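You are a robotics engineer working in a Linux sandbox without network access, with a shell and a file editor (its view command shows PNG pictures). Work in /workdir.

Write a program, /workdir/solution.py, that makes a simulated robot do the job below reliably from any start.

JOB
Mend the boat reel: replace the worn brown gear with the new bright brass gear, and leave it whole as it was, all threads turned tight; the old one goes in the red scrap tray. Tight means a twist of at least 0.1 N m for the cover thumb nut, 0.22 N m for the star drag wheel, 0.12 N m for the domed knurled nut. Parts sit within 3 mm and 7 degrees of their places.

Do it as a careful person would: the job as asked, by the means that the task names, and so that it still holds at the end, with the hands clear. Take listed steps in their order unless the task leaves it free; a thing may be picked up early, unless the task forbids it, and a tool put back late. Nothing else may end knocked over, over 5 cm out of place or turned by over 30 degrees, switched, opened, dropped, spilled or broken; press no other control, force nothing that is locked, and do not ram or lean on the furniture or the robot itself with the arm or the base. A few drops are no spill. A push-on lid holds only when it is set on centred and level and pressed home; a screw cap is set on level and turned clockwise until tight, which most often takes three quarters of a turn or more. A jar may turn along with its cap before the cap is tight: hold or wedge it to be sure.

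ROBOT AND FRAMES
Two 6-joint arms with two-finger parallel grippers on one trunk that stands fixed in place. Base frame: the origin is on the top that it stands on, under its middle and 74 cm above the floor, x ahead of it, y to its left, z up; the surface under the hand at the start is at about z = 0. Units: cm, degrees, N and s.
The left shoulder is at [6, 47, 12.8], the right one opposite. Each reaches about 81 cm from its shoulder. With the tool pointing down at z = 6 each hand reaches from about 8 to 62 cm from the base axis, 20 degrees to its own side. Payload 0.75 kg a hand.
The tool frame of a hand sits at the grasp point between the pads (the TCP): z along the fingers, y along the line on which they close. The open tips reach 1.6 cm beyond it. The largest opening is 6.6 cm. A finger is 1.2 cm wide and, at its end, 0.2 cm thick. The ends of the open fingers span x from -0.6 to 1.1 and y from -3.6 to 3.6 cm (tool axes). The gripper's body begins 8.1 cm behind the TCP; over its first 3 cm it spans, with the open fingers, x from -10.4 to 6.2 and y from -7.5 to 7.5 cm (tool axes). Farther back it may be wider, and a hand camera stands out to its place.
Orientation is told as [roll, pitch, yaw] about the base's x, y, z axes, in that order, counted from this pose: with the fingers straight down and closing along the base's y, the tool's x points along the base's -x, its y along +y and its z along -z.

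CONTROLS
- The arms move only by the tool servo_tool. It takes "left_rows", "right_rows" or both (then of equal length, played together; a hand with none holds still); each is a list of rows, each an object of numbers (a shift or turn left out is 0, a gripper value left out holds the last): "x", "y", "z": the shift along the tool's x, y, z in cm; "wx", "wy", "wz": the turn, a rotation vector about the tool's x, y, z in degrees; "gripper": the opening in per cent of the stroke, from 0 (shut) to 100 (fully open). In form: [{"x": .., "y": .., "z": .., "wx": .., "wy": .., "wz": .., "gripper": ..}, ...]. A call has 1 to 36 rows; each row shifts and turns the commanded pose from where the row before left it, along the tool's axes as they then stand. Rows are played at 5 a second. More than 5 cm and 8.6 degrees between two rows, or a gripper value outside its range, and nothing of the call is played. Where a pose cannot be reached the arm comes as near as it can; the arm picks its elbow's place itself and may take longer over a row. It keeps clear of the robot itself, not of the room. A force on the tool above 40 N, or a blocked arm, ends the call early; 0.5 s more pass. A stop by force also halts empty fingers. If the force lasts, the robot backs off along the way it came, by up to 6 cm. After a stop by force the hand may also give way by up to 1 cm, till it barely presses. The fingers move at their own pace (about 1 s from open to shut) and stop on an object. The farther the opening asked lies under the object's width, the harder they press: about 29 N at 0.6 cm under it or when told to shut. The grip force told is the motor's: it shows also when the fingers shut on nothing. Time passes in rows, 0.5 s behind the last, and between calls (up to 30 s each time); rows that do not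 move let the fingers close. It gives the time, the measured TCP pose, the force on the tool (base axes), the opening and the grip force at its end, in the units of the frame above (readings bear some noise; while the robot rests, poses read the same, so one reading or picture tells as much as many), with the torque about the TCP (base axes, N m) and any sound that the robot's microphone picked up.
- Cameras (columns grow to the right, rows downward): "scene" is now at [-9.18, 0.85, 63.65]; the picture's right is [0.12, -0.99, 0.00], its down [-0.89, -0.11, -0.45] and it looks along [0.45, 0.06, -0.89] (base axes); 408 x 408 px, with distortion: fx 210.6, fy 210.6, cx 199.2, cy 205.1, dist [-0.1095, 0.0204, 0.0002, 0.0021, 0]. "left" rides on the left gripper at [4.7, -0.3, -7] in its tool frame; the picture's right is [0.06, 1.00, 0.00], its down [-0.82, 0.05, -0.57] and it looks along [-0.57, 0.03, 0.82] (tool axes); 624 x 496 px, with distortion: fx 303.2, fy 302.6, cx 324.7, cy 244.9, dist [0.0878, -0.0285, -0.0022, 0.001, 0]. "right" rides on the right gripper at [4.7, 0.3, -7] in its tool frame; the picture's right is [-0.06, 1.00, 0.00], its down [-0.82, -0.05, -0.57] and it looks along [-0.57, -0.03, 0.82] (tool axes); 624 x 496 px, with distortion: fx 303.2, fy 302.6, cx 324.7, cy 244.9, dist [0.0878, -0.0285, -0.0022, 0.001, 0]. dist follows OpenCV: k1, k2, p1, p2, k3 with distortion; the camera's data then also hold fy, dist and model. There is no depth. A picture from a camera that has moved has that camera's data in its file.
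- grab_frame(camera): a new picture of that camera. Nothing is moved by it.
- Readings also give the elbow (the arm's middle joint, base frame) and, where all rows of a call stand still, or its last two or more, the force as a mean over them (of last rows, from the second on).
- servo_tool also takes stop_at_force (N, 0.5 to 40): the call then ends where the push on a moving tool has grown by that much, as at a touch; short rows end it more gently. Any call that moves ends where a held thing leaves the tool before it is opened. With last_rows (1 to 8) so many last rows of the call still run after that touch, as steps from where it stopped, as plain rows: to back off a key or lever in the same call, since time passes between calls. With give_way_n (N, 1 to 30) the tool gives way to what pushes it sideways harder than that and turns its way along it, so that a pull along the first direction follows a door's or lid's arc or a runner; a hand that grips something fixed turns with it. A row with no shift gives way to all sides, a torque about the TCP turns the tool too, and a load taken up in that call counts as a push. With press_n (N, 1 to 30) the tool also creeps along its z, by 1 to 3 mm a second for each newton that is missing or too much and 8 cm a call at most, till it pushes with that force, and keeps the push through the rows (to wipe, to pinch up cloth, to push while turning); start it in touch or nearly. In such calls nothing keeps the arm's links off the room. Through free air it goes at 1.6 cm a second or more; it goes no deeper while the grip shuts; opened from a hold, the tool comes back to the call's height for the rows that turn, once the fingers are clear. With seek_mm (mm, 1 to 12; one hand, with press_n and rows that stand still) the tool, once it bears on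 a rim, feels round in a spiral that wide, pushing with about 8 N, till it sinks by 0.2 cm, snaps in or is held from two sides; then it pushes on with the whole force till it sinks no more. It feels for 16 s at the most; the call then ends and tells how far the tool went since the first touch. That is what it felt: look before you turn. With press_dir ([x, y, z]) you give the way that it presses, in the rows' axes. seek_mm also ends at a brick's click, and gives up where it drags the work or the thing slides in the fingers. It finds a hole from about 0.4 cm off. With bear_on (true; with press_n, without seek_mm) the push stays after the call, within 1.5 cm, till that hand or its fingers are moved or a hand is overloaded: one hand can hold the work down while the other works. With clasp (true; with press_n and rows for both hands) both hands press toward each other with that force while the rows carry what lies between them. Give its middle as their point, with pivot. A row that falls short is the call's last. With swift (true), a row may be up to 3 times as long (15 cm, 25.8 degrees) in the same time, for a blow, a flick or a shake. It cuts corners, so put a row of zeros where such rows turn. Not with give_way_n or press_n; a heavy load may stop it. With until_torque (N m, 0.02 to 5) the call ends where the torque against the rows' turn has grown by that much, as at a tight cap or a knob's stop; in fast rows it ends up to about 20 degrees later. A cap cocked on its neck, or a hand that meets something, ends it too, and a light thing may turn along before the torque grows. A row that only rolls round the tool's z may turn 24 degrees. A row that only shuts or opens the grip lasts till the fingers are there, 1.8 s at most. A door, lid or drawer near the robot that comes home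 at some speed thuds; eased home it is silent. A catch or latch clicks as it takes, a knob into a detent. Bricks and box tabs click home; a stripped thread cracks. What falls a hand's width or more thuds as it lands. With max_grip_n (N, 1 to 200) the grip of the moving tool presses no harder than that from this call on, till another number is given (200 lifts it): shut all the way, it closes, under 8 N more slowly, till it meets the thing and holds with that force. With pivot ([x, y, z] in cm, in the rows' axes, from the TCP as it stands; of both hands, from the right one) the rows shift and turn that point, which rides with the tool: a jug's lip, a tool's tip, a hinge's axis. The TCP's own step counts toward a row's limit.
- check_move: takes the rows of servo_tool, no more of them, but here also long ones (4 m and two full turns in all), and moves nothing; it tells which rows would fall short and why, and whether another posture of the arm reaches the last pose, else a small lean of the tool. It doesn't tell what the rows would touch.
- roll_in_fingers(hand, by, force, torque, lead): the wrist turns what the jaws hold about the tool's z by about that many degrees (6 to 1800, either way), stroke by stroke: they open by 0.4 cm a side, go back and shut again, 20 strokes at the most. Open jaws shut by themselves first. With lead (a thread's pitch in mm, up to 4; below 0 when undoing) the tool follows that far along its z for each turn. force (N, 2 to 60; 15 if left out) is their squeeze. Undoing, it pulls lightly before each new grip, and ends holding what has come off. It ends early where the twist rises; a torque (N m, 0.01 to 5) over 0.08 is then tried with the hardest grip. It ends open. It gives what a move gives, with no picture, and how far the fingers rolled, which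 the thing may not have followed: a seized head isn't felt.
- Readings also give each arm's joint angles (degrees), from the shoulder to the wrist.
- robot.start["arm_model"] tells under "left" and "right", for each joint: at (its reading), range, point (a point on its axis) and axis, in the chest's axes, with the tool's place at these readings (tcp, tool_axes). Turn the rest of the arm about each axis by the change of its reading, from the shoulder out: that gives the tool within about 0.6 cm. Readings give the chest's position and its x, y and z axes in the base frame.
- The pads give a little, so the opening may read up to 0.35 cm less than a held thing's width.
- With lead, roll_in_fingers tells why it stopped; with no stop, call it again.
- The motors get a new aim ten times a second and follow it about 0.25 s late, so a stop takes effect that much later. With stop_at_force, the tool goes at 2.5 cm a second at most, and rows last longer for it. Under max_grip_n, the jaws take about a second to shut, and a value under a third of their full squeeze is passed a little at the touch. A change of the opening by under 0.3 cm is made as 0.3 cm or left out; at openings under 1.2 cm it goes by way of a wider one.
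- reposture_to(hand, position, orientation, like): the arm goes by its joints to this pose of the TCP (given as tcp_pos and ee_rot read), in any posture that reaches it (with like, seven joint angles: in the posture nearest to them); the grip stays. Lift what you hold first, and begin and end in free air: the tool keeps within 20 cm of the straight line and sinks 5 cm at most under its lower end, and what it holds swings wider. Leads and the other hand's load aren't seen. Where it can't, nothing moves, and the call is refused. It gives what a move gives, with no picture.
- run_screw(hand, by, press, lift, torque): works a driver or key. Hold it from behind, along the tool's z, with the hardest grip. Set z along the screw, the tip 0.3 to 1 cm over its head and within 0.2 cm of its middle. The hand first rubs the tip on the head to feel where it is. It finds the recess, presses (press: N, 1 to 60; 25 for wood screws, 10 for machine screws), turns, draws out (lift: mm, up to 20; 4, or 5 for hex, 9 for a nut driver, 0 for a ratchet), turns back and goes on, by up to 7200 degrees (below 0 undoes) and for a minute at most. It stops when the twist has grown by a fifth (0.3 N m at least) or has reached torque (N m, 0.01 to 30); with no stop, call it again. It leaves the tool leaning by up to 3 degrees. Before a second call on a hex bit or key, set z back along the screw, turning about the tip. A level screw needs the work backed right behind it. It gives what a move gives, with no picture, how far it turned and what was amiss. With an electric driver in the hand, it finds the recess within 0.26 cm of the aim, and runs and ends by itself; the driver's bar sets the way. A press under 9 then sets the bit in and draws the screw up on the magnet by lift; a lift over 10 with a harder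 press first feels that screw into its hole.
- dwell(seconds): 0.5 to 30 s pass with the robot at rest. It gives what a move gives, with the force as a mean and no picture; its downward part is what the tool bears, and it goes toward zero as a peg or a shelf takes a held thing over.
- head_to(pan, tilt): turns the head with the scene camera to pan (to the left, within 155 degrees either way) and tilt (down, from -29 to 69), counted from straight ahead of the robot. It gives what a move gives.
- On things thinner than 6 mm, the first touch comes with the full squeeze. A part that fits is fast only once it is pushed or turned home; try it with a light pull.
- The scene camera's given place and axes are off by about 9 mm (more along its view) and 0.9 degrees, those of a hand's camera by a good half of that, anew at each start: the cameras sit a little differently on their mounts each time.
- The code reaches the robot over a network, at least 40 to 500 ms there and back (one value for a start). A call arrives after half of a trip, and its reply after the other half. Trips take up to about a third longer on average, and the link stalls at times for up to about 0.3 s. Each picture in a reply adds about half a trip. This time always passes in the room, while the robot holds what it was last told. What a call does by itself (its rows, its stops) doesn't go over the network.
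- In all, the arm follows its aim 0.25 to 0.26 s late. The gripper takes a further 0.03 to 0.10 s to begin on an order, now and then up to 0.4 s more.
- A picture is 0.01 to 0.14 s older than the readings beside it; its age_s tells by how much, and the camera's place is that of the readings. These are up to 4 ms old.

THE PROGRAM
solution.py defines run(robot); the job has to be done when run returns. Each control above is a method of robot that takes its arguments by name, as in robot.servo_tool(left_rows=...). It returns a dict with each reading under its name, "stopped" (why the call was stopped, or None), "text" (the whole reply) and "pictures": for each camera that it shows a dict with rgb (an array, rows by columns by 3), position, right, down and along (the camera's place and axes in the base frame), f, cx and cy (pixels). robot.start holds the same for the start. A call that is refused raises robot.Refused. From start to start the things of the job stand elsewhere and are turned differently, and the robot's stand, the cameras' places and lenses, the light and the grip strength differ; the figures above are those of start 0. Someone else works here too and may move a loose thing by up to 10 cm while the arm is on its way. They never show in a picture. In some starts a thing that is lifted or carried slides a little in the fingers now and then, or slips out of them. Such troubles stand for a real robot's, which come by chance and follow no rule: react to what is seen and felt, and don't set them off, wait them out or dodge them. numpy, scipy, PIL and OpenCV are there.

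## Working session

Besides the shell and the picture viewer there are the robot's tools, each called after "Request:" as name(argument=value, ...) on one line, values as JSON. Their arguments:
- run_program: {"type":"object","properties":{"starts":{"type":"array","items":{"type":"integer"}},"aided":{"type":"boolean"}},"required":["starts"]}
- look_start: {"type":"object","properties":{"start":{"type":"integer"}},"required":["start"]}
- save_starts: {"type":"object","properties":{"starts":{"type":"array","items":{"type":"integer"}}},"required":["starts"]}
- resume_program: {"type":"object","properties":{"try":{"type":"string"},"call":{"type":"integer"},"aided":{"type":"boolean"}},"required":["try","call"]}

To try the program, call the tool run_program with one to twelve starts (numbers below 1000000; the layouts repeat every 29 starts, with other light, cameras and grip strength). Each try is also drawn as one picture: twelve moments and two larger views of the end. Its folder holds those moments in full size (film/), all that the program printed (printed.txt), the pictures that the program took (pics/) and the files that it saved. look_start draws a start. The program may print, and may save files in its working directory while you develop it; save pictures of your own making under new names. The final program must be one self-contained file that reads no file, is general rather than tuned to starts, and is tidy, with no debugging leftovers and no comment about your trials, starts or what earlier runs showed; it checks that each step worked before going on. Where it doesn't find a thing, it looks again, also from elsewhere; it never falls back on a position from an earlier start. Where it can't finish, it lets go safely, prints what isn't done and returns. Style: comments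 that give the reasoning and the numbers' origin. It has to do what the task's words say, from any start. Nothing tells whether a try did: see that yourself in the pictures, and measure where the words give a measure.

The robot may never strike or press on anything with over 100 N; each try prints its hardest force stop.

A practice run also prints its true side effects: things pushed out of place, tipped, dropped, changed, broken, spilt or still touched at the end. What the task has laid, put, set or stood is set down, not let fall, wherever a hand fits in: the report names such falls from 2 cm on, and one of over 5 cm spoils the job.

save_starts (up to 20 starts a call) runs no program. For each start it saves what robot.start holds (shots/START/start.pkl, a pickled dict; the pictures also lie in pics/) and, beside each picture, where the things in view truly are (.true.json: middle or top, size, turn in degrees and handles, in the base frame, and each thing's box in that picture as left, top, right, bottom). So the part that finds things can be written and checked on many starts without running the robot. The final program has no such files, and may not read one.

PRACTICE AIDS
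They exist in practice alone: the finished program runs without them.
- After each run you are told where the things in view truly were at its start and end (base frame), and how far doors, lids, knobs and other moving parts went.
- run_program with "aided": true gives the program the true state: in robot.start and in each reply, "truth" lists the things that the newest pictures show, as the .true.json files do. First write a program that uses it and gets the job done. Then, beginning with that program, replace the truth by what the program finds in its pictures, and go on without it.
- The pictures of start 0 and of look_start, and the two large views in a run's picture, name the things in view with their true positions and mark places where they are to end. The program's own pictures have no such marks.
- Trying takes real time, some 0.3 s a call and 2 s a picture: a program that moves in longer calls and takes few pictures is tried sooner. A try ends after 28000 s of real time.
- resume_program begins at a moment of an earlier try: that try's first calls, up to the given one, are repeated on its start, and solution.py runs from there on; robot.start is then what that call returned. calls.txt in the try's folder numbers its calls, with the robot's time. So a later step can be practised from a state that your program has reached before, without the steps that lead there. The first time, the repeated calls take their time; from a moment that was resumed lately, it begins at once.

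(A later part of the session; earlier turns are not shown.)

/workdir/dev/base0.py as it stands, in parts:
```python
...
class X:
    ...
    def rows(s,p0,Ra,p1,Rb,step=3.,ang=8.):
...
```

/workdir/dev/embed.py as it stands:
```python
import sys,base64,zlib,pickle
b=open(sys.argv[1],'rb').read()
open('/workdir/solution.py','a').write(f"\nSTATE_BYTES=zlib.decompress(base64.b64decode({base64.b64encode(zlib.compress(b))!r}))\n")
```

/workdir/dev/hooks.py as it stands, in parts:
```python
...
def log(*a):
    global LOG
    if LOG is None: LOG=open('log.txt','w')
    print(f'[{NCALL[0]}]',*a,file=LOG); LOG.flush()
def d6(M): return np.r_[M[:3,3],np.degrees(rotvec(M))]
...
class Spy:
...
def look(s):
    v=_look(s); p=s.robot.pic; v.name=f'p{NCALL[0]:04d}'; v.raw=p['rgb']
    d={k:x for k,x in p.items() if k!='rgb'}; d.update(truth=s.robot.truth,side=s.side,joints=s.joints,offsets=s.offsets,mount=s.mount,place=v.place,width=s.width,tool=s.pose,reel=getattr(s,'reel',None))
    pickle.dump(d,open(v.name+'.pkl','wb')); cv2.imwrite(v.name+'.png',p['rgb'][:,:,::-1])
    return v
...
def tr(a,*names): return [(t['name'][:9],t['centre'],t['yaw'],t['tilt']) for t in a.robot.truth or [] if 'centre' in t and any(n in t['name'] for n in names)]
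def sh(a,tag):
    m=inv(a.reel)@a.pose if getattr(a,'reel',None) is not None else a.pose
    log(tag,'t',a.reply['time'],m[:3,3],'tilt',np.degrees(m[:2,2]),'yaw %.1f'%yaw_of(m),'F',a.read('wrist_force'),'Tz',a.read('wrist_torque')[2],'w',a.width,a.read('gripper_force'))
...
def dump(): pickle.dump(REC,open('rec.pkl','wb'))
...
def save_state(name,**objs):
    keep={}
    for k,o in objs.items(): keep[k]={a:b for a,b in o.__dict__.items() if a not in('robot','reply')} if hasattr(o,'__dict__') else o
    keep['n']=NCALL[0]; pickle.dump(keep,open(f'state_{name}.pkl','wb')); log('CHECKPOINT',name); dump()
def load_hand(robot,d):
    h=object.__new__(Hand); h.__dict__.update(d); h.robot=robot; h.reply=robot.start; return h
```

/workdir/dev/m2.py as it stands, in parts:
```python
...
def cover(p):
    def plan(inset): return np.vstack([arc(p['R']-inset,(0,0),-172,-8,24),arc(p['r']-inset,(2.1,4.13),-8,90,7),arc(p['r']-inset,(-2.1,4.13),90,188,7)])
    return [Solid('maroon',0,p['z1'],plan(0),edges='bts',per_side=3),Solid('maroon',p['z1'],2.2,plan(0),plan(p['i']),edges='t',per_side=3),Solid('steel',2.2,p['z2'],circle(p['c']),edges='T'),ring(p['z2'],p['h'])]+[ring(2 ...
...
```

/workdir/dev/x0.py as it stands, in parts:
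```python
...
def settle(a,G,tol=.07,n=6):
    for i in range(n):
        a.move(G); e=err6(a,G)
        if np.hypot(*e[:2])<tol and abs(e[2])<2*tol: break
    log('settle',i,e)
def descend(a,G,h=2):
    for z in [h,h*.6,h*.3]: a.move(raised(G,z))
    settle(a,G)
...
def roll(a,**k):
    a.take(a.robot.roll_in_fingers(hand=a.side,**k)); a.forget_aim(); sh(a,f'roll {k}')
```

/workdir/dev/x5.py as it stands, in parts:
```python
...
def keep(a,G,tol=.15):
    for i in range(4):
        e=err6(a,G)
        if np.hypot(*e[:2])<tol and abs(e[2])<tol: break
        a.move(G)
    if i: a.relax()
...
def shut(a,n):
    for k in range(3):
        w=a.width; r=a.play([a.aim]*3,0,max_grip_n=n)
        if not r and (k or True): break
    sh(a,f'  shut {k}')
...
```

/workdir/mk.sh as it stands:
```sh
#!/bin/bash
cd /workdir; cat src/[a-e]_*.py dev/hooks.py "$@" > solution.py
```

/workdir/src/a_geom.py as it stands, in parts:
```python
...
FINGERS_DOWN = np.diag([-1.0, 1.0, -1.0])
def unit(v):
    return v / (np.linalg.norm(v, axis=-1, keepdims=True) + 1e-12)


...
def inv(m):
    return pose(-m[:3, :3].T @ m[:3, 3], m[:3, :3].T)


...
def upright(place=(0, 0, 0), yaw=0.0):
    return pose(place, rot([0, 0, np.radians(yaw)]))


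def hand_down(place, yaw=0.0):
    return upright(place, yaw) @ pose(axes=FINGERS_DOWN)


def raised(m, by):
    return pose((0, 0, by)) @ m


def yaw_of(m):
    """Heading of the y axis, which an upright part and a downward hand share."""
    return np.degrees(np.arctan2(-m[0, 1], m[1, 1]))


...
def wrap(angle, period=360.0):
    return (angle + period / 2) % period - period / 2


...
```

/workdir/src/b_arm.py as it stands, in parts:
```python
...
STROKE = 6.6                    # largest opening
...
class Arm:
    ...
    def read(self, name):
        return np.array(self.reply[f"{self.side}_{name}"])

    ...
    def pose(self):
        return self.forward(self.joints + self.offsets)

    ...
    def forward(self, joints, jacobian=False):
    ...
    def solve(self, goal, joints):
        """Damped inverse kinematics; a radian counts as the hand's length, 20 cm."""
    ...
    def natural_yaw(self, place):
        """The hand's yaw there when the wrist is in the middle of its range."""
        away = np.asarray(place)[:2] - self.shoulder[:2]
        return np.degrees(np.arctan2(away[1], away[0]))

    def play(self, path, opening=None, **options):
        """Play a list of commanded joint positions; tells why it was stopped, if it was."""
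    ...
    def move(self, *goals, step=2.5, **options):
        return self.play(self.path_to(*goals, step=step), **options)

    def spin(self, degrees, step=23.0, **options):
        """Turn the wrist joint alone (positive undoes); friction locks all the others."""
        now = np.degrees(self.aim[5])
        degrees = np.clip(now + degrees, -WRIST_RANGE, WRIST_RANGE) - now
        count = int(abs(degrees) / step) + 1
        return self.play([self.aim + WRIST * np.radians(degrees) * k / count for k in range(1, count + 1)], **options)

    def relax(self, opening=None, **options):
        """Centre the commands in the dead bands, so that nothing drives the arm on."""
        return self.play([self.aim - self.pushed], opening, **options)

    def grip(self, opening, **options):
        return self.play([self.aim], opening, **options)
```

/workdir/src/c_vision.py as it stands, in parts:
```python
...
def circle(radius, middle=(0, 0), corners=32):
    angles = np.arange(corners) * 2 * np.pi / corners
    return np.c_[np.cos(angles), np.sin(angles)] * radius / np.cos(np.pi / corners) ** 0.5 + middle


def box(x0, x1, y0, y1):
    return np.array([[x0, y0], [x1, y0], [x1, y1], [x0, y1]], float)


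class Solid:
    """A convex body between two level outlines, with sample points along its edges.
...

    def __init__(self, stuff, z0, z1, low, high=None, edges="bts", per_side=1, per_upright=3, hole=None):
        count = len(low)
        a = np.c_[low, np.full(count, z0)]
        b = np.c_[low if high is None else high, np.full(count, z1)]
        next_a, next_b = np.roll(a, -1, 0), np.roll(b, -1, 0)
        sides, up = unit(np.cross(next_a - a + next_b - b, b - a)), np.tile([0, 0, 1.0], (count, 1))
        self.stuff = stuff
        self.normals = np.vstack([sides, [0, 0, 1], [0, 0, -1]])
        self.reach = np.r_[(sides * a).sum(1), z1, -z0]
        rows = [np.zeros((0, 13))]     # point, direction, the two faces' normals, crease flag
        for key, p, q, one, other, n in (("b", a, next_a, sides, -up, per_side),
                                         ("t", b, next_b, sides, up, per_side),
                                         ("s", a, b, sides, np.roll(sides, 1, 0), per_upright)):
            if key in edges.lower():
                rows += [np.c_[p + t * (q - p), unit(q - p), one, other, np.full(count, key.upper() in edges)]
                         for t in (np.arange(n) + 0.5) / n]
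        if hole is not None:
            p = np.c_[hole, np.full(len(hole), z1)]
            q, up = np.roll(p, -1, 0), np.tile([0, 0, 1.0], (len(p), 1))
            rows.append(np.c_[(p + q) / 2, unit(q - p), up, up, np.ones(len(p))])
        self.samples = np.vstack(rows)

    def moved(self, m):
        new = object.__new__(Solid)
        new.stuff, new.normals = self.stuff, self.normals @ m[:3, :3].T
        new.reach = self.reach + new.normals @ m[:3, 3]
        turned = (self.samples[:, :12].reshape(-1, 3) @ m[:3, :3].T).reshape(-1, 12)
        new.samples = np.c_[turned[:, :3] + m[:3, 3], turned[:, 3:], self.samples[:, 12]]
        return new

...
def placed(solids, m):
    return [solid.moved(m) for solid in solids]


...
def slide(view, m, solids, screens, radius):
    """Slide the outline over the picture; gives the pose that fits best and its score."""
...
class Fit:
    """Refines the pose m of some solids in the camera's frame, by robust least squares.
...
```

View /workdir/m.png

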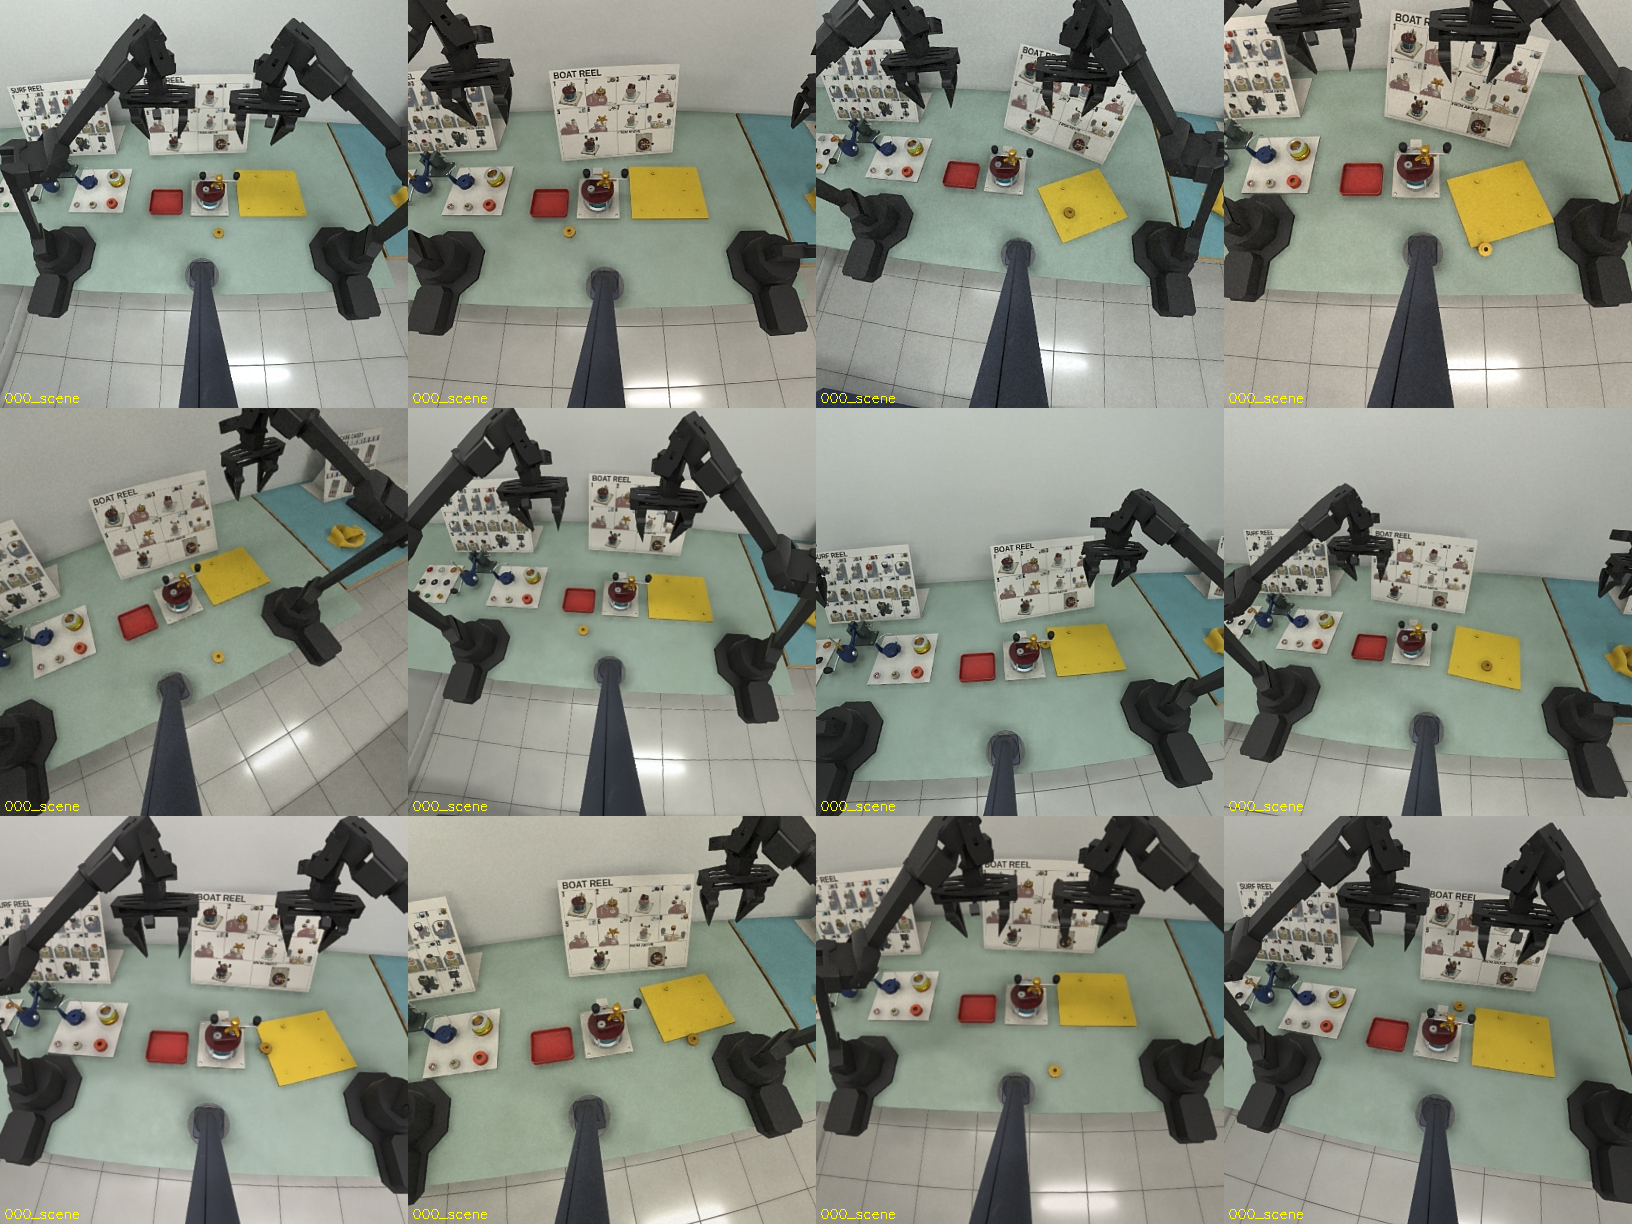

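```bash
cd /workdir && python3 - <<'E'
import re
s=open('src/c_vision.py').read()
s=s.replace(", per_upright=3, hole=None):",", per_upright=3):")
s=s.replace('''        if hole is not None:
            p = np.c_[hole, np.full(len(hole), z1)]
            q, up = np.roll(p, -1, 0), np.tile([0, 0, 1.0], (len(p), 1))
            rows.append(np.c_[(p + q) / 2, unit(q - p), up, up, np.ones(len(p))])
''','')
open('src/c_vision.py','w').write(s)
E
cat > src/d_models.py <<'E'
# ----------------------------------------------------------------------------
# The reel and its parts. All sizes were measured in close-up pictures.
# The reel's frame lies on the bench under the shaft, with y toward the studs;
# a part's frame lies at its foot, on the axis of its hole.
# ----------------------------------------------------------------------------

STUDS = [(2.1, 4.13), (-2.1, 4.13)]
SPOOL = (0, 2.51)
SHAFT_TOP, STUD_TOP = 15.6, 11.5


def drum(stuff, z0, z1, radius, top=None, at=(0, 0), edges="bts", corners=32, **options):
    return Solid(stuff, z0, z1, circle(radius, at, corners), circle(top or radius, at, corners), edges, **options)


def ring(z, radius, at=(0, 0)):
    """The rim of a hole or washer."""
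    return drum("ring", z - 0.01, z, radius, at=at, edges="T", corners=int(8 + 16 * radius))


def cover_plan(inset):
    points = np.vstack([circle(2.37 - inset, corners=96)] + [circle(0.78 - inset, at) for at in STUDS])
    hull = cv2.convexHull(points.astype(np.float32))[:, 0].astype(float)
    hull = np.vstack([hull, hull[:1]])
    way = np.r_[0, np.cumsum(np.linalg.norm(np.diff(hull, axis=0), axis=1))]
    marks = np.arange(80) * way[-1] / 80
    return np.c_[np.interp(marks, way, hull[:, 0]), np.interp(marks, way, hull[:, 1])]


FRAME = [Solid("cream", 0, 1.15, box(-6.22, 9.29, -4.34, 9.36), edges="bt", per_side=20),
         Solid("cream", 1.15, 8.2, box(5.5, 8.41, 0.92, 4.1), edges="ts", per_side=6, per_upright=6),
         drum("steel", 1.15, 7.94, 4.85, at=SPOOL, edges="", corners=16),
         drum("maroon", 7.94, 8.4, 4.94, at=SPOOL, edges="bt", corners=96),
         drum("brass", 8.4, 13.9, 0.5, edges="ts", corners=20, per_upright=12),
         drum("steel", 13.9, 15.3, 0.31, edges="s", corners=20, per_upright=5)]
FRAME += [drum("steel", 10.7, 11.4, 0.25, at=at, edges="s", corners=12) for at in STUDS]

DOME = [drum("brass", -0.05, 1.25, 1.02, per_upright=5), drum("brass", 1.25, 1.5, 1.02, 0.6, edges="ts")]
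NUT = [drum("steel", 0.27, 1.37, 1.01, edges="bTs"), ring(1.37, 0.29)]
SLEEVE = [drum("white", 0, 2.4, 0.9, edges="bTs", per_upright=6), ring(2.4, 0.54)]
HANDLE = [Solid("steel", 0.3, 0.48, box(-0.6, 0.6, -5.82, 5.82), edges="bt", per_side=24),
          drum("steel", 0, 0.57, 0.91, edges="bT"), ring(0.57, 0.33)]
HANDLE += [drum("black", *sizes, at=(0, y), edges=edges, corners=20) for y in (5.13, -5.13)
           for sizes, edges in (((1.06, 2.86, 0.77, 1.04), "bts"), ((2.86, 3.3, 1.04, 0.86), "ts"))]
STAR = [Solid("brass", 0.11, 0.86, np.array([[0.7, -0.58], [2.91, -0.29], [2.91, 0.29], [0.7, 0.58]]),
              edges="bt", per_side=6).moved(upright(yaw=72 * k - 90)) for k in range(5)]
STAR += [drum("brass", 0, 1.04, 1.15, edges="bT"), ring(1.04, 0.67)]
COVER = [Solid("maroon", 0, 2.0, cover_plan(0), per_side=2), Solid("maroon", 2.0, 2.2, cover_plan(0.25), edges="t"),
         drum("steel", 2.2, 2.92, 1.43, edges="T"), ring(2.92, 0.97)] + [ring(2.2, 0.32, at) for at in STUDS]


def gear_solids(stuff, radius):
    return [drum(stuff, 0, 0.97, radius, edges="bt", corners=48), drum("hub", 0.97, 1.44, 1.02, edges="T"),
            ring(1.44, 0.54), ring(0.99, 1.5)]


class Part:
    """A loose part: its shape, its seat on the reel, and how it is held.

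    `grips` are poses of the hand in the part's frame, `width` is what the jaws read on it,
    `period` the turn after which it looks the same (0 if it is round). A threaded part has
    a `thread` length, and has to be turned `tight` (N m)."""

    def __init__(self, name, solids, seat, grips, width, period=0, thread=0.0, tight=0.0):
        self.name, self.solids, self.seat, self.width = name, solids, pose(seat), width
        self.period, self.thread, self.tight = period, thread, tight
        self.grips = [upright(yaw=yaw) @ grip for yaw in np.arange(0, 360, period or 15) for grip in grips]
        self.opening = min(STROKE, 1.15 * width + 0.9)
        self.pin_top = STUD_TOP if seat[0] else SHAFT_TOP
        self.on_reel = self.seat.copy()    # its pose in the reel's frame while it is there,
        self.on_bench = None               # and in the base frame while it is laid aside


def reel_parts():
    """From the top down. The fingertips reach 1.6 cm beyond the TCP: each grip leaves them
    just clear of the part below. The star is taken in two valleys, which are off its middle."""
    def at(*place, yaw=0):
        return [hand_down(place, yaw)]
    return [Part("domed nut", DOME, (0, 0, 14.5), at(0, 0, 1.9), 1.96, thread=0.6, tight=0.12),
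            Part("handle", HANDLE, (0, 0, 13.9), at(0, -0.2, 1.6, yaw=-90), 1.72, 180),
            Part("star drag wheel", STAR, (0, 0, 12.7), at(0, 0.5, 1.6, yaw=-90), 3.05, 72, 0.4, 0.22),
            Part("spacer sleeve", SLEEVE, (0, 0, 10.3), at(0, 0, 3.0), 1.68),
            Part("far thumb nut", NUT, (*STUDS[0], 10.6), at(0, 0, 1.85), 1.85, thread=0.6, tight=0.1),
            Part("near thumb nut", NUT, (*STUDS[1], 10.6), at(0, 0, 1.85), 1.85, thread=0.6, tight=0.1),
            Part("cover", COVER, (0, 0, 8.4), at(0, 0.6, 2.3, yaw=-90) + at(0, 1.25, 2.3, yaw=90), 4.96, 360),
            Part("worn gear", gear_solids("brown", 1.8), (0, 0, 8.8), at(0, 0, 1.8), 3.7),
            Part("new gear", gear_solids("brass", 1.8), (0, 0, 8.8), at(0, 0, 1.8), 3.7)]


E
cat > dev/x8.py <<'E'
def reel_solids(parts): return FRAME+[s for p in parts if p.on_reel is not None for s in placed(p.solids,p.on_reel)]
def see(a,parts,held=None,R=10):
    v=a.look(); scr=list(v.fingers)
    if held:
        e=inv(a.mount)@held.in_hand
        f=Fit(v,e,held.solids,v.fingers,e,np.array([.2,.2,.15,2,2,2])); held.in_hand=a.mount@f.m
        log('inhand',v.name,round(f.quality,2),d6(inv(e)@f.m),'now',d6(pose(axes=FINGERS_DOWN)@held.in_hand)); scr+=placed(held.solids,f.m)
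    S=reel_solids(parts); m0=inv(v.place)@a.reel
    f=Fit(v,slide(v,m0,S,scr,R)[0],S,scr,m0,np.array([.2,.2,.2,.5,.5,.5]))
    log('reel',v.name,round(f.quality,2),d6(inv(m0@pose([0,0,14]))@f.m@pose([0,0,14]))); a.reel=v.place@f.m
def seepart(a,p,R):
    v=a.look(); m0=inv(v.place)@p.on_bench; m,sc=slide(v,m0,p.solids,v.fingers,R)
    f=Fit(v,m,p.solids,v.fingers,m0,np.array([1,1,.15,1,1,10 if p.period else .01])); p.on_bench=v.place@f.m
    log('part',p.name,v.name,round(sc,2),round(f.quality,2),d6(p.on_bench))
def level(G): return hand_down(G[:3,3],yaw_of(G))
def pick(a,p):
    k=min(range(len(p.grips)),key=lambda k:abs(wrap(yaw_of(p.on_bench@p.grips[k])-a.natural_yaw(p.on_bench[:3,3]))))
    G=lambda: level(p.on_bench@p.grips[k])
    over=G(); over[2,3]=a.pose[2,3]=19; a.grip(6.6)
    if p.name=='new gear':
        a.move(hand_down([14,-4,19],-80),hand_down([14,-8,10],-80))
    else: a.move(over)
    a.move(raised(G(),6)); seepart(a,p,40); a.move(raised(G(),3.2)); seepart(a,p,12); a.grip(p.opening)
    descend(a,G()); a.relax(); shut(a,200 if p.width<2.5 and not p.period else 20); p.in_hand=inv(a.pose)@p.on_bench; p.in_hand[1,3]=0
    a.move(raised(a.pose,1),step=.5); up=level(a.pose); up[2,3]=20; a.move(up); sh(a,'lifted')
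def insert(a,p,parts,key,wrist=0,off=(0,0)):
    def G(z):
        if p.period: yaw=min(np.arange(0,360,p.period),key=lambda y:abs(wrap(yaw_of(a.reel@upright(yaw=y)@inv(p.in_hand))-a.natural_yaw(a.reel[:3,3]))-wrist))
        else: yaw=a.natural_yaw(a.reel[:3,3])+wrist-yaw_of(a.reel@inv(p.in_hand))
        return a.reel@upright([*(p.seat[:2,3]+off),z],yaw)@inv(p.in_hand)
    now=lambda: (inv(a.reel)@a.pose@p.in_hand)[:3,3]-p.seat[:3,3]
    a.move(G(18),step=2); a.move(G(p.pin_top+2)); see(a,parts,p); a.move(G(p.pin_top+1.2)); a.move(G(p.pin_top+.8)); see(a,parts,p); log(now(),tr(a,key))
    settle(a,G(p.pin_top+.35)); zs=[]
    aim0,q0,P0=a.aim.copy(),a.joints.copy(),a.pose; end=p.thread
    d=0
    for i in range(40):
        d+=.3; q=a.solve(raised(P0,-d),q0+a.offsets)-a.offsets
        r=a.play([(a.aim+aim0+q-q0)/2,aim0+q-q0]); zs.append(now()[2]); log('  down',now(),a.read('wrist_force'),a.width)
        if r or len(zs)>2 and zs[-3]-zs[-1]<.2: break
    a.look(); log(tr(a,key))
    return G
def let_go(a,p,key):
    a.move(raised(a.pose,.0)); a.relax(p.opening); sh(a,'open'); a.move(raised(a.pose,1),step=.5); up=level(a.pose); up[2,3]=19; a.move(up); a.look(); log(tr(a,key)); p.on_reel=p.seat
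def run(robot):
    robot=Spy(robot); S=pickle.loads(STATE_BYTES); NCALL[0]=S['n']; a=load_hand(robot,S['a'])
    parts=reel_parts(); dome,handle,star,sleeve,n0,n1,cover,old,new=parts
    for p,x in zip(parts,[(31.4,14.1,0),(11.2,22.1,0),(11.4,30.8,0),(30.6,29,0),(24.3,29.1,0),(18.3,29.1,0),(34.3,20.8,0),(21.2,18.1,.4),(20.4,-16.9,.8)]): p.on_reel=None; p.on_bench=pose(x)
    for p,key in [(old,'worn'),(cover,'case'),(sleeve,'sleeve')]:
        pick(a,p); insert(a,p,parts,key); let_go(a,p,key)
    save_state('sleeve',a=a)
    p=n0; pick(a,p); insert(a,p,parts,'thumb',160); a.relax(); save_state('nut',a=a)
    for k in range(9):
        if k: a.grip(p.opening); a.spin(330); keep(a,at(a,[2.1,4.13,12.45+max(0,.6-.09*k)])); a.grip(0,max_grip_n=200); sh(a,'  grip')
        r=a.spin(-320,until_torque=.08); sh(a,f'spun {k}'); a.look(); log(tr(a,'thumb'))
        if r: break
    for t in [.1,.15,.2,.25]:
        a.grip(p.opening); a.spin(60); a.grip(0); sh(a,'  grip'); r=a.spin(-50,step=2,until_torque=t); sh(a,f'tight {t}'); a.look(); log(tr(a,'thumb'))
    let_go(a,p,'thumb'); dump()
E
./mk.sh dev/x0.py dev/x5.py dev/x8.py; python3 dev/embed.py runs/023_start3/state_old.pkl; grep -n CHECK runs/023_start3/log.txt
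```

```text
58:[124] CHECKPOINT handle
97:[244] CHECKPOINT star
184:[413] CHECKPOINT nuts
202:[480] CHECKPOINT cover
219:[537] CHECKPOINT old
```

Request:
resume_program(try="023_start3", call=537, aided=true)

```text
start 3: the program ran to its end; ended at 899 s after 222 calls; force stops 0; side effects: none; picture: runs/024_start3/film.png
truly, at the start (base frame, cm): bright brass gear middle [20.4, -16.9, 1.6], turned -31.0 degrees; gear case cover middle [22.0, 1.0, 9.9], turned -90.0 degrees; twin knob handle middle [22.0, -0.3, 15.6], turned -90.0 degrees; cover thumb nut middle [24.1, 3.8, 11.3], turned -90.0 degrees; cover thumb nut middle [19.9, 3.8, 11.3], turned -90.0 degrees; star drag wheel middle [22.0, -0.5, 13.2], turned -90.0 degrees; domed knurled nut middle [22.0, -0.3, 15.3], turned -90.0 degrees; red scrap tray top [21.3, 18.0, 0.4], turned -90.0 degrees; red scrap tray middle [21.3, 18.0, 1.1], turned -90.0 degrees; yellow parts board middle [22.9, -22.3, 0.9], turned -91.0 degrees; surf reel spool middle [30.8, 38.8, 3.0], turned -90.0 degrees; leaflet middle [53.4, 1.3, 13.3], turned -92.0 degrees; clutch hood middle [20.3, 38.5, 1.7], turned -90.0 degrees; white parts board middle [27.2, 45.0, 0.8], turned -90.0 degrees; roller clutch middle [19.8, 46.2, 1.6], turned -90.0 degrees; surf reel rotor middle [30.6, 50.5, 3.7], turned -90.0 degrees
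truly, at the end (base frame, cm): bright brass gear middle [20.4, -16.9, 1.6], turned -31.0 degrees; gear case cover middle [22.0, 1.0, 9.9], turned -90.0 degrees; white spacer sleeve middle [22.0, -0.3, 11.5], turned -100.0 degrees; twin knob handle middle [11.2, 22.1, 1.7], turned -86.0 degrees; cover thumb nut middle [24.8, 11.2, 1.0], turned -5.0 degrees; cover thumb nut middle [18.3, 29.1, 0.7], turned -159.0 degrees; star drag wheel middle [11.4, 30.8, 0.5], turned 72.0 degrees; domed knurled nut middle [31.4, 14.1, 0.8], turned -156.0 degrees; red scrap tray top [21.4, 18.4, 0.4], turned -89.0 degrees; red scrap tray middle [21.4, 18.4, 1.1], turned -89.0 degrees; yellow parts board middle [22.9, -22.3, 0.9], turned -91.0 degrees; leaflet middle [53.4, 1.3, 13.3], turned -92.0 degrees; clutch hood middle [20.3, 38.5, 1.7], turned -90.0 degrees; surf reel spool middle [30.8, 38.8, 3.0], turned -90.0 degrees
```

```bash
cd /workdir && cut -c1-200 runs/024_start3/log.txt; cat runs/024_start3/printed.txt | tail
```

```text
[541] part worn gear p0541 0.9 0.8 [21.32 18.22  0.34 -0.01  0.01 -0.  ]
[543] part worn gear p0543 0.87 0.8 [21.34 18.17  0.35 -0.06 -0.02  0.  ]
[548] settle 0 [0.01 0.01 0.   0.01 0.01 0.21]
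[550]   shut 0 t 669.4 [-0.43 18.57  2.13] tilt [ 0.12 -0.03] yaw -58.9 F [ 2.7 -4.9  1.4] Tz 0.03 w 3.67 18.7
[552] lifted t 672.6 [-0.76 19.   19.89] tilt [-0.05 -0.02] yaw -59.4 F [ 1.7 -0.1 -8.9] Tz -0.03 w 3.67 18.8
[555] inhand p0555 0.49 [-0.07  0.1  -0.06 -0.89 -0.07  0.  ] now [-0.2  -0.01 -1.85 -0.85 -0.45 59.68]
[555] reel p0555 0.93 [-0.    0.08  0.   -0.02 -0.05  0.15]
[558] inhand p0558 0.74 [ 0.02 -0.02 -0.21  1.46  0.91 -0.  ] now [-0.16 -0.01 -2.06  0.    1.14 59.68]
[558] reel p0558 0.9 [-0.02 -0.03  0.   -0.03  0.05 -0.06]
[558] [-0.02 -0.01  6.94] [('worn brow', [22.0, -0.3, 16.4], -103.0, 3)]
[564] settle 5 [-0.01  0.01  0.09 -0.12 -0.12  0.51]
[565]   down [ 0.03 -0.09  7.28] [  3.4 -12.    4.3] 3.67
[566]   down [ 0.06 -0.11  6.87] [  5.9 -15.2   5.3] 3.67
[567]   down [ 0.05 -0.12  6.6 ] [  4.7 -13.6   5.9] 3.67
[568]   down [ 0.05 -0.16  6.32] [  5.  -14.6   3.8] 3.67
[569]   down [ 0.07 -0.21  6.11] [  5.1 -14.4   4.9] 3.67
[570]   down [ 0.04 -0.09  5.61] [  4.1 -16.    3.9] 3.67
[571]   down [ 0.06 -0.17  5.48] [  3.3 -13.8   4.4] 3.67
[572]   down [ 0.05 -0.17  5.15] [  4.8 -13.8   4.3] 3.67
[573]   down [ 0.01 -0.09  4.77] [  4.1 -14.4   5. ] 3.67
[574]   down [ 0.03 -0.08  4.4 ] [  3.9 -14.5   4.8] 3.67
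[575]   down [ 0.03 -0.07  4.26] [  4.4 -11.7   4.6] 3.67
[576]   down [ 0.03 -0.08  4.02] [  5.4 -14.6   9.7] 3.67
[577]   down [ 0.02 -0.08  3.63] [  4.3 -12.4   3.7] 3.67
[578]   down [ 0.01 -0.09  3.44] [  4.1 -11.3   4.8] 3.67
[579]   down [ 0.03 -0.06  3.25] [  3.7 -11.1   4.7] 3.67
[580]   down [ 0.03 -0.08  2.97] [  3.1 -12.2   4.1] 3.67
[581]   down [ 0.02 -0.08  2.82] [ 2.4 -6.9  5.6] 3.67
[582]   down [ 0.02 -0.08  2.68] [ 0.8 -5.6  5.9] 3.67
[583]   down [ 0.01 -0.07  2.43] [ 0.7 -5.7  6.4] 3.67
[584]   down [ 0.04 -0.09  2.17] [ 2.3 -5.1  5.9] 3.67
[585]   down [ 0.02 -0.08  1.97] [ 1.7 -4.8  5.4] 3.67
[586]   down [ 0.03 -0.08  1.8 ] [ 0.9 -4.4  6. ] 3.67
[587]   down [ 0.03 -0.08  1.59] [-0.4 -2.2  6.6] 3.67
[588]   down [ 0.03 -0.09  1.49] [-0.5  0.4  7.2] 3.67
[589]   down [ 0.03 -0.1   1.29] [-1.5  1.4  8.1] 3.67
[590]   down [ 0.02 -0.1   1.01] [-1.2  1.7  8.2] 3.67
[591]   down [-0.01 -0.11  0.8 ] [-1.3  1.   7.7] 3.67
[592]   down [ 0.01 -0.1   0.44] [-2.4  1.1  7.9] 3.67
[593]   down [ 0.01 -0.08  0.23] [-1.8  1.6  7.4] 3.67
[594]   down [ 0.02 -0.11  0.08] [-2.7  8.4  9. ] 3.67
[595]   down [ 0.08 -0.21 -0.09] [-0.3 -2.6 15.6] 3.69
[596]   down [ 0.08 -0.32 -0.2 ] [ 1.  -3.2 17. ] 3.69
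[597]   down [ 0.1  -0.36 -0.29] [-0.3 -0.2 18.2] 3.69
[598]   down [ 0.13 -0.4  -0.33] [-0.8  1.8 19.1] 3.69
[599] [('worn brow', [22.0, -0.3, 9.6], -103.0, 0)]
[601] open t 718.9 [ 0.61 -0.4  10.15] tilt [ 1.76 -2.8 ] yaw -70.9 F [ 4.7 -9.2 14.3] Tz -0.16 w 5.15 0.1
[604] [('worn brow', [22.0, -0.3, 9.6], -103.0, 0)]
[608] part cover p0608 0.91 0.84 [34.04 20.63 -0.07  0.04  0.1   1.15]
[610] part cover p0610 0.93 0.85 [34.04 20.66 -0.05  0.02 -0.01  1.24]
[617] settle 2 [-0.03 -0.01 -0.07  0.03  0.09 -0.22]
[619]   shut 0 t 737.1 [12.22 21.77  2.17] tilt [ 0.12 -0.03] yaw -88.4 F [ 2.8 -3.5  3.2] Tz -0.01 w 5.0 18.7
[621] lifted t 740.3 [11.93 22.04 19.96] tilt [-0.08  0.07] yaw -88.2 F [ 0.  -0.4 -8.8] Tz -0.02 w 5.0 19.3
[624] inhand p0624 0.8 [ 0.01  0.02  0.06  0.39 -0.1  -0.24] now [ 0.55  0.01 -2.15  0.39  0.39 90.07]
[624] reel p0624 0.98 [ 0.06  0.    0.02 -0.04  0.08 -0.06]
[627] inhand p0627 0.76 [-0.02  0.01 -0.01  0.17  0.25 -0.13] now [ 0.55 -0.01 -2.16  0.32  0.72 89.95]
[627] reel p0627 0.96 [-0.03  0.01 -0.01 -0.07  0.04 -0.02]
[627] [0.03 0.09 7.98] [('gear case', [22.1, 1.1, 17.8], -90.0, 1)]
[631] settle 3 [-0.03  0.03  0.13 -0.1   0.14 -0.01]
[632]   down [ 0.09 -0.09  7.68] [-3.1  5.1 -1. ] 5.0
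[633]   down [ 0.12 -0.14  7.49] [ 1.5 -5.2  6.5] 5.0
[634]   down [ 0.16 -0.18  7.32] [ 1.  -5.9  5.7] 5.0
[635]   down [ 0.16 -0.26  7.17] [ 0.1 -4.4  6.4] 5.0
[636]   down [ 0.17 -0.26  6.82] [ 2.  -4.6  5.2] 5.0
[637]   down [ 0.2  -0.3   6.63] [ 0.7 -3.4  5.8] 5.0
[638]   down [ 0.18 -0.26  6.23] [ 0.3 -3.5  6.2] 5.0
[639]   down [ 0.24 -0.22  5.94] [ 0.4 -1.9  5. ] 5.0
[640]   down [ 0.21 -0.19  5.51] [ 1.9 -6.   5.6] 5.0
[641]   down [ 0.25 -0.25  5.34] [ 0.3 -3.8  5.6] 5.0
[642]   down [ 0.25 -0.25  5.1 ] [ 0.6 -4.2  5.8] 5.0
[643]   down [ 0.28 -0.3   4.83] [ 0.4 -2.6  5.5] 5.0
[644]   down [ 0.3  -0.27  4.49] [ 0.7 -4.1  5.3] 5.0
[645]   down [ 0.28 -0.28  4.24] [ 0.7 -2.9  5.8] 5.0
[646]   down [ 0.31 -0.28  3.92] [-0.4 -3.7  5.6] 5.0
[647]   down [ 0.33 -0.33  3.69] [ 0.1 -4.2  5.2] 5.0
[648]   down [ 0.32 -0.34  3.39] [ 1.8 -3.7  5.8] 5.0
[649]   down [ 0.29 -0.29  3.01] [ 3.6 -9.6 11.7] 5.0
[650]   down [ 0.23 -0.24  2.66] [ 0.3 -5.8  9.4] 5.0
[651]   down [ 0.18 -0.26  2.54] [-0.4 -0.5 10.2] 5.0
[652]   down [ 0.08 -0.25  2.2 ] [-0.9 -2.6  6.3] 4.98
[653]   down [ 0.05 -0.22  2.06] [ 0.  -8.1 15.3] 4.98
[654]   down [ 0.05 -0.24  2.  ] [-2.2 -2.6 16. ] 4.96
[655] [('gear case', [22.1, 0.8, 11.8], -89.0, 10)]
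[657] open t 774.6 [ 0.34  0.24 12.35] tilt [ 0.68 -1.98] yaw -89.8 F [ 1.  -8.4  4.4] Tz 0.05 w 6.56 0.0
[660] [('gear case', [22.0, 0.8, 11.4], -90.0, 10)]
[664] part spacer sleeve p0664 0.72 0.93 [30.26 28.81  0.    0.01 -0.1   0.  ]
[666] part spacer sleeve p0666 0.71 0.88 [30.29 28.83 -0.    0.08 -0.28  0.  ]
[671] settle 0 [ 0.01 -0.02  0.01 -0.02  0.37  0.2 ]
[673]   shut 0 t 791.4 [ 8.35 29.35  3.04] tilt [0.03 0.21] yaw -29.0 F [ 4.1 -1.6  1.7] Tz 0.02 w 1.65 32.6
[675] lifted t 794.8 [ 7.93 29.54 19.95] tilt [0.11 0.23] yaw -29.0 F [-0.7  0.1 -8. ] Tz -0.06 w 1.65 31.8
[678] inhand p0678 0.63 [ 0.    0.02 -0.04  0.14  0.04  0.  ] now [-0.03  0.01 -3.    0.26 -0.28 29.69]
[678] reel p0678 0.6 [ 0.01 -0.01 -0.    0.03 -0.07  0.05]
[681] inhand p0681 0.65 [ 0.01 -0.   -0.02  0.01  0.08  0.  ] now [-0.01  0.02 -3.02  0.25 -0.2  29.69]
[681] reel p0681 0.63 [-0.02 -0.02  0.02  0.01 -0.04  0.01]
[681] [-0.    0.06  6.12] [('white spa', [22.0, -0.2, 17.6], -96.0, 0)]
[682] settle 0 [ 0.05 -0.02 -0.11 -0.27  0.05 -0.09]
[683]   down [-0.    0.04  5.29] [  8.  -23.8   7. ] 1.65
[684]   down [ 0.03 -0.03  5.18] [  8.5 -22.9   5.8] 1.65
[685]   down [ 0.02 -0.02  4.76] [  7.5 -22.7   5.4] 1.65
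[686]   down [ 0.04 -0.01  4.49] [  8.4 -22.8   6.4] 1.65
[687]   down [ 0.03 -0.02  4.02] [  8.4 -22.6   5.2] 1.65
[688]   down [-0.02  0.06  3.76] [  7.9 -23.6   4.4] 1.65
[689]   down [-0.02  0.04  3.48] [  8.4 -21.9   5.6] 1.65
[690]   down [-0.02  0.02  3.27] [  7.3 -21.3   4.5] 1.65
[691]   down [-0.01  0.02  3.05] [  6.1 -14.8   2.3] 1.65
[692]   down [-0.01  0.04  2.65] [  7.3 -22.2   4.6] 1.65
[693]   down [-0.    0.01  2.56] [  7.8 -20.8   6.5] 1.65
[694]   down [-0.01  0.01  2.55] [  6.4 -20.5   7.8] 1.65
[695] [('white spa', [22.0, -0.3, 14.0], -96.0, 1)]
[697] open t 816.3 [-0.03  0.16 15.81] tilt [-0.13 -0.69] yaw -71.0 F [-3.3  8.6 -5. ] Tz 0.03 w 2.86 0.0
[700] [('white spa', [22.0, -0.4, 13.9], -100.0, 6)]
[700] CHECKPOINT sleeve
[704] part far thumb nut p0704 0.63 0.75 [24.05 29.02 -0.04  0.06  0.    0.  ]
[706] part far thumb nut p0706 0.58 0.75 [24.08 29.   -0.08  0.08  0.03  0.  ]
[711] settle 0 [-0.04  0.01  0.02 -0.2  -0.41  0.21]
[713]   shut 0 t 832.3 [ 2.07 29.48  1.8 ] tilt [0.35 0.  ] yaw -44.1 F [-0.6  1.2  0.4] Tz 0.01 w 1.85 31.6
[715] lifted t 835.4 [ 1.89 29.66 19.82] tilt [ 0.2  -0.31] yaw -44.3 F [-0.5 -1.8 -7.5] Tz 0.01 w 1.85 31.8
[718] inhand p0718 0.83 [ 0.   -0.   -0.02 -0.14 -0.08 -0.  ] now [ 0.05  0.   -1.86 -0.06  0.3  44.79]
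[718] reel p0718 0.48 [-0.09 -0.09 -0.03  0.18  0.08  0.1 ]
[721] inhand p0721 0.83 [ 0.    0.   -0.   -0.07  0.01 -0.  ] now [ 0.05  0.   -1.87 -0.13  0.28 44.79]
[721] reel p0721 0.5 [ 0.05 -0.    0.05 -0.01  0.16  0.05]
[721] [-0.02  0.04  1.67] [('cover thu', [24.1, 3.8, 13.0], -17.0, 0), ('cover thu', [18.3, 29.1, 0.7], -159.0, 0)]
[724] settle 2 [ 0.04  0.01  0.1  -0.06  0.13 -0.03]
[725]   down [ 0.08 -0.15  1.34] [0.2 1.  3.4] 1.85
[726]   down [ 0.14 -0.26  1.34] [ 0.7 -1.3  4. ] 1.85
[727]   down [ 0.13 -0.32  1.05] [ 1.3 -3.2  5.3] 1.85
[728]   down [ 0.11 -0.35  0.74] [ 2.1 -4.2  9.6] 1.85
[729]   down [ 0.12 -0.4   0.7 ] [ 2.9 -9.4 15.8] 1.85
[730]   down [ 0.15 -0.52  0.61] [  4.4 -10.5  16.9] 1.85
[731] [('cover thu', [24.3, 3.3, 12.1], -16.0, 8), ('cover thu', [18.3, 29.1, 0.7], -159.0, 0)]
[732] CHECKPOINT nut
[733]    >> servo_tool {'until_torque': 0.08} stopped in row 7 (left hand): the torque grew by the amount asked; the commanded pose is now the measured one
[733] spun 0 t 855.8 [ 1.17  3.88 12.77] tilt [-1.18 -0.22] yaw -40.9 F [-0.1 -0.6  0.5] Tz -0.01 w 1.85 31.3
[734] [('cover thu', [23.2, 3.5, 11.8], -145.0, 9), ('cover thu', [18.3, 29.1, 0.7], -159.0, 0)]
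[737]   grip t 859.0 [ 0.53  3.82 12.85] tilt [-1.5   0.06] yaw 19.0 F [-5.2  5.4  0.4] Tz -0.03 w 1.8 32.3
[738]    >> servo_tool {'until_torque': 0.1} stopped in row 17 (left hand): the torque grew by the amount asked; the commanded pose is now the measured one
[738] tight 0.1 t 865.6 [ 0.5   3.9  12.86] tilt [-1.61  0.3 ] yaw -11.6 F [-4.2 11.  -0.5] Tz -0.01 w 1.8 31.7
[739] [('cover thu', [23.1, 3.4, 11.6], -165.0, 22), ('cover thu', [18.3, 29.1, 0.7], -159.0, 0)]
[742]   grip t 869.1 [-0.3   3.62 13.04] tilt [-2.11 -0.12] yaw 48.0 F [-4.6  2.   0.6] Tz -0.02 w 0.0 23.3
[743] tight 0.15 t 875.2 [-0.26  3.61 13.04] tilt [-2.09 -0.16] yaw -1.8 F [-5.7  0.   1.6] Tz 0.03 w 0.0 23.6
[744] [('cover thu', [23.1, 3.6, 11.5], -179.0, 19), ('cover thu', [18.3, 29.1, 0.7], -159.0, 0)]
[747]    >> servo_tool {} heard: thud
[747]   grip t 879.0 [ 0.28  3.94 13.17] tilt [-1.8   0.03] yaw 58.6 F [-3.9  8.9 -1.8] Tz -0.01 w 0.0 22.5
[748] tight 0.2 t 884.8 [ 0.42  3.97 13.17] tilt [-1.49  0.11] yaw 9.0 F [-3.1  6.1 -0.6] Tz 0.04 w 0.0 23.0
[749] [('cover thu', [24.8, 11.2, 1.0], -5.0, 90), ('cover thu', [18.3, 29.1, 0.7], -159.0, 0)]
[752]   grip t 888.5 [ 0.3   3.96 13.25] tilt [-1.59  0.1 ] yaw 68.7 F [-5.9 11.7 -2.2] Tz 0.0 w 0.0 25.4
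[753] tight 0.25 t 894.4 [ 0.36  3.93 13.25] tilt [-1.66 -0.09] yaw 18.9 F [-2.3  5.5  1.2] Tz 0.04 w 0.0 25.0
[754] [('cover thu', [24.8, 11.2, 1.0], -5.0, 90), ('cover thu', [18.3, 29.1, 0.7], -159.0, 0)]
[756] open t 896.7 [ 0.39  3.96 13.26] tilt [-1.59  0.04] yaw 18.6 F [-1.9  6.4  6.4] Tz -0.1 w 2.82 0.1
[759] [('cover thu', [24.8, 11.2, 1.0], -5.0, 90), ('cover thu', [18.3, 29.1, 0.7], -159.0, 0)]
```

```bash
cd /workdir && python3 - <<'E'
s=open('dev/x8.py').read()
i=s.index("    settle(a,G(p.pin_top+.35))"); j=s.index("def let_go")
s=s[:i]+'''    lower(a,p,G,now,key,off)
    return G,now
def load(a):
    m,J=a.forward(a.joints,True); return (J[:3,1]@a.read('wrist_force')+100*J[3:,1]@a.read('wrist_torque'))/J[2,1]
def lower(a,p,G,now,key,off=(0,0)):
    lag=[]; z0=p.seat[2,3]
    for i in range(60):
        x=now(); z=x[2]+z0; e=x[:2]-off; r=np.hypot(*e)
        if x[2]<p.thread+.03: break
        step=.2 if abs(z-p.pin_top)<.6 or x[2]<.7 else .35
        if p.pin_top-.1<z<p.pin_top+.45 and r>.1: step=0
        g=G(z-step)
        if z<p.pin_top-.8: g[:2,3]+=a.reel[:2,:2]@(e*min(1,.1/r))
        st=a.move(g); lag.append(now()[2]+z0-(z-step)); log('  down',step,now(),a.read('wrist_force'),round(load(a),1),np.degrees(a.pose[:2,2]))
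        if st or sum(lag[-4:])>.7: log('BLOCKED'); break
    a.look(); log(tr(a,key))
'''+s[j:]
s=s.replace("a.move(raised(a.pose,.0)); a.relax(p.opening)","a.relax(); a.grip(p.opening)")
s=s.replace("    for p,key in [(old","    cover.pin_top=STUD_TOP\n    for p,key in [(old")
s=s.replace("a.move(G(18),step=2); a.move(G(p.pin_top+2))","a.move(G(18),step=2); a.move(G(max(16,p.pin_top+2.2))); a.move(G(p.pin_top+2))")
s=s.replace("insert(a,p,parts,'thumb',160); a.relax()","""G,now=insert(a,p,parts,'thumb',160)
    for off in [(.1,0),(-.15,0),(0,.2),(0,0)]:
        a.move(G(12.5),step=.4); log('OFF',off); lower(a,p,lambda z:pose([*off,0])@G(z),now,'thumb',off)
    a.relax()""")
open('dev/x8.py','w').write(s)
E
./mk.sh dev/x0.py dev/x5.py dev/x8.py; python3 dev/embed.py runs/023_start3/state_old.pkl
```

```text
(no output)
```

Request:
resume_program(try="023_start3", call=537, aided=true)

```text
start 3: the program ran to its end; ended at 884 s after 217 calls; force stops 0; side effects: none; picture: runs/025_start3/film.png
truly, at the start (base frame, cm): bright brass gear middle [20.4, -16.9, 1.6], turned -31.0 degrees; gear case cover middle [22.0, 1.0, 9.9], turned -90.0 degrees; twin knob handle middle [22.0, -0.3, 15.6], turned -90.0 degrees; cover thumb nut middle [24.1, 3.8, 11.3], turned -90.0 degrees; cover thumb nut middle [19.9, 3.8, 11.3], turned -90.0 degrees; star drag wheel middle [22.0, -0.5, 13.2], turned -90.0 degrees; domed knurled nut middle [22.0, -0.3, 15.3], turned -90.0 degrees; red scrap tray top [21.3, 18.0, 0.4], turned -90.0 degrees; red scrap tray middle [21.3, 18.0, 1.1], turned -90.0 degrees; yellow parts board middle [22.9, -22.3, 0.9], turned -91.0 degrees; surf reel spool middle [30.8, 38.8, 3.0], turned -90.0 degrees; leaflet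 middle [53.4, 1.3, 13.3], turned -92.0 degrees; clutch hood middle [20.3, 38.5, 1.7], turned -90.0 degrees; white parts board middle [27.2, 45.0, 0.8], turned -90.0 degrees; roller clutch middle [19.8, 46.2, 1.6], turned -90.0 degrees; surf reel rotor middle [30.6, 50.5, 3.7], turned -90.0 degrees
truly, at the end (base frame, cm): bright brass gear middle [20.4, -16.9, 1.6], turned -31.0 degrees; gear case cover middle [22.0, 1.0, 9.9], turned -90.0 degrees; twin knob handle middle [11.2, 22.1, 1.7], turned -86.0 degrees; cover thumb nut middle [18.3, 29.1, 0.7], turned -159.0 degrees; star drag wheel middle [11.4, 30.8, 0.5], turned 72.0 degrees; domed knurled nut middle [31.4, 14.1, 0.8], turned -156.0 degrees; red scrap tray top [21.3, 18.0, 0.4], turned -90.0 degrees; red scrap tray middle [21.3, 18.0, 1.1], turned -90.0 degrees; leaflet middle [53.4, 1.3, 13.3], turned -92.0 degrees; yellow parts board middle [22.9, -22.3, 0.9], turned -91.0 degrees; clutch hood middle [20.3, 38.5, 1.7], turned -90.0 degrees; surf reel spool middle [30.8, 38.8, 3.0], turned -90.0 degrees; white parts board middle [27.2, 45.0, 0.8], turned -90.0 degrees
```

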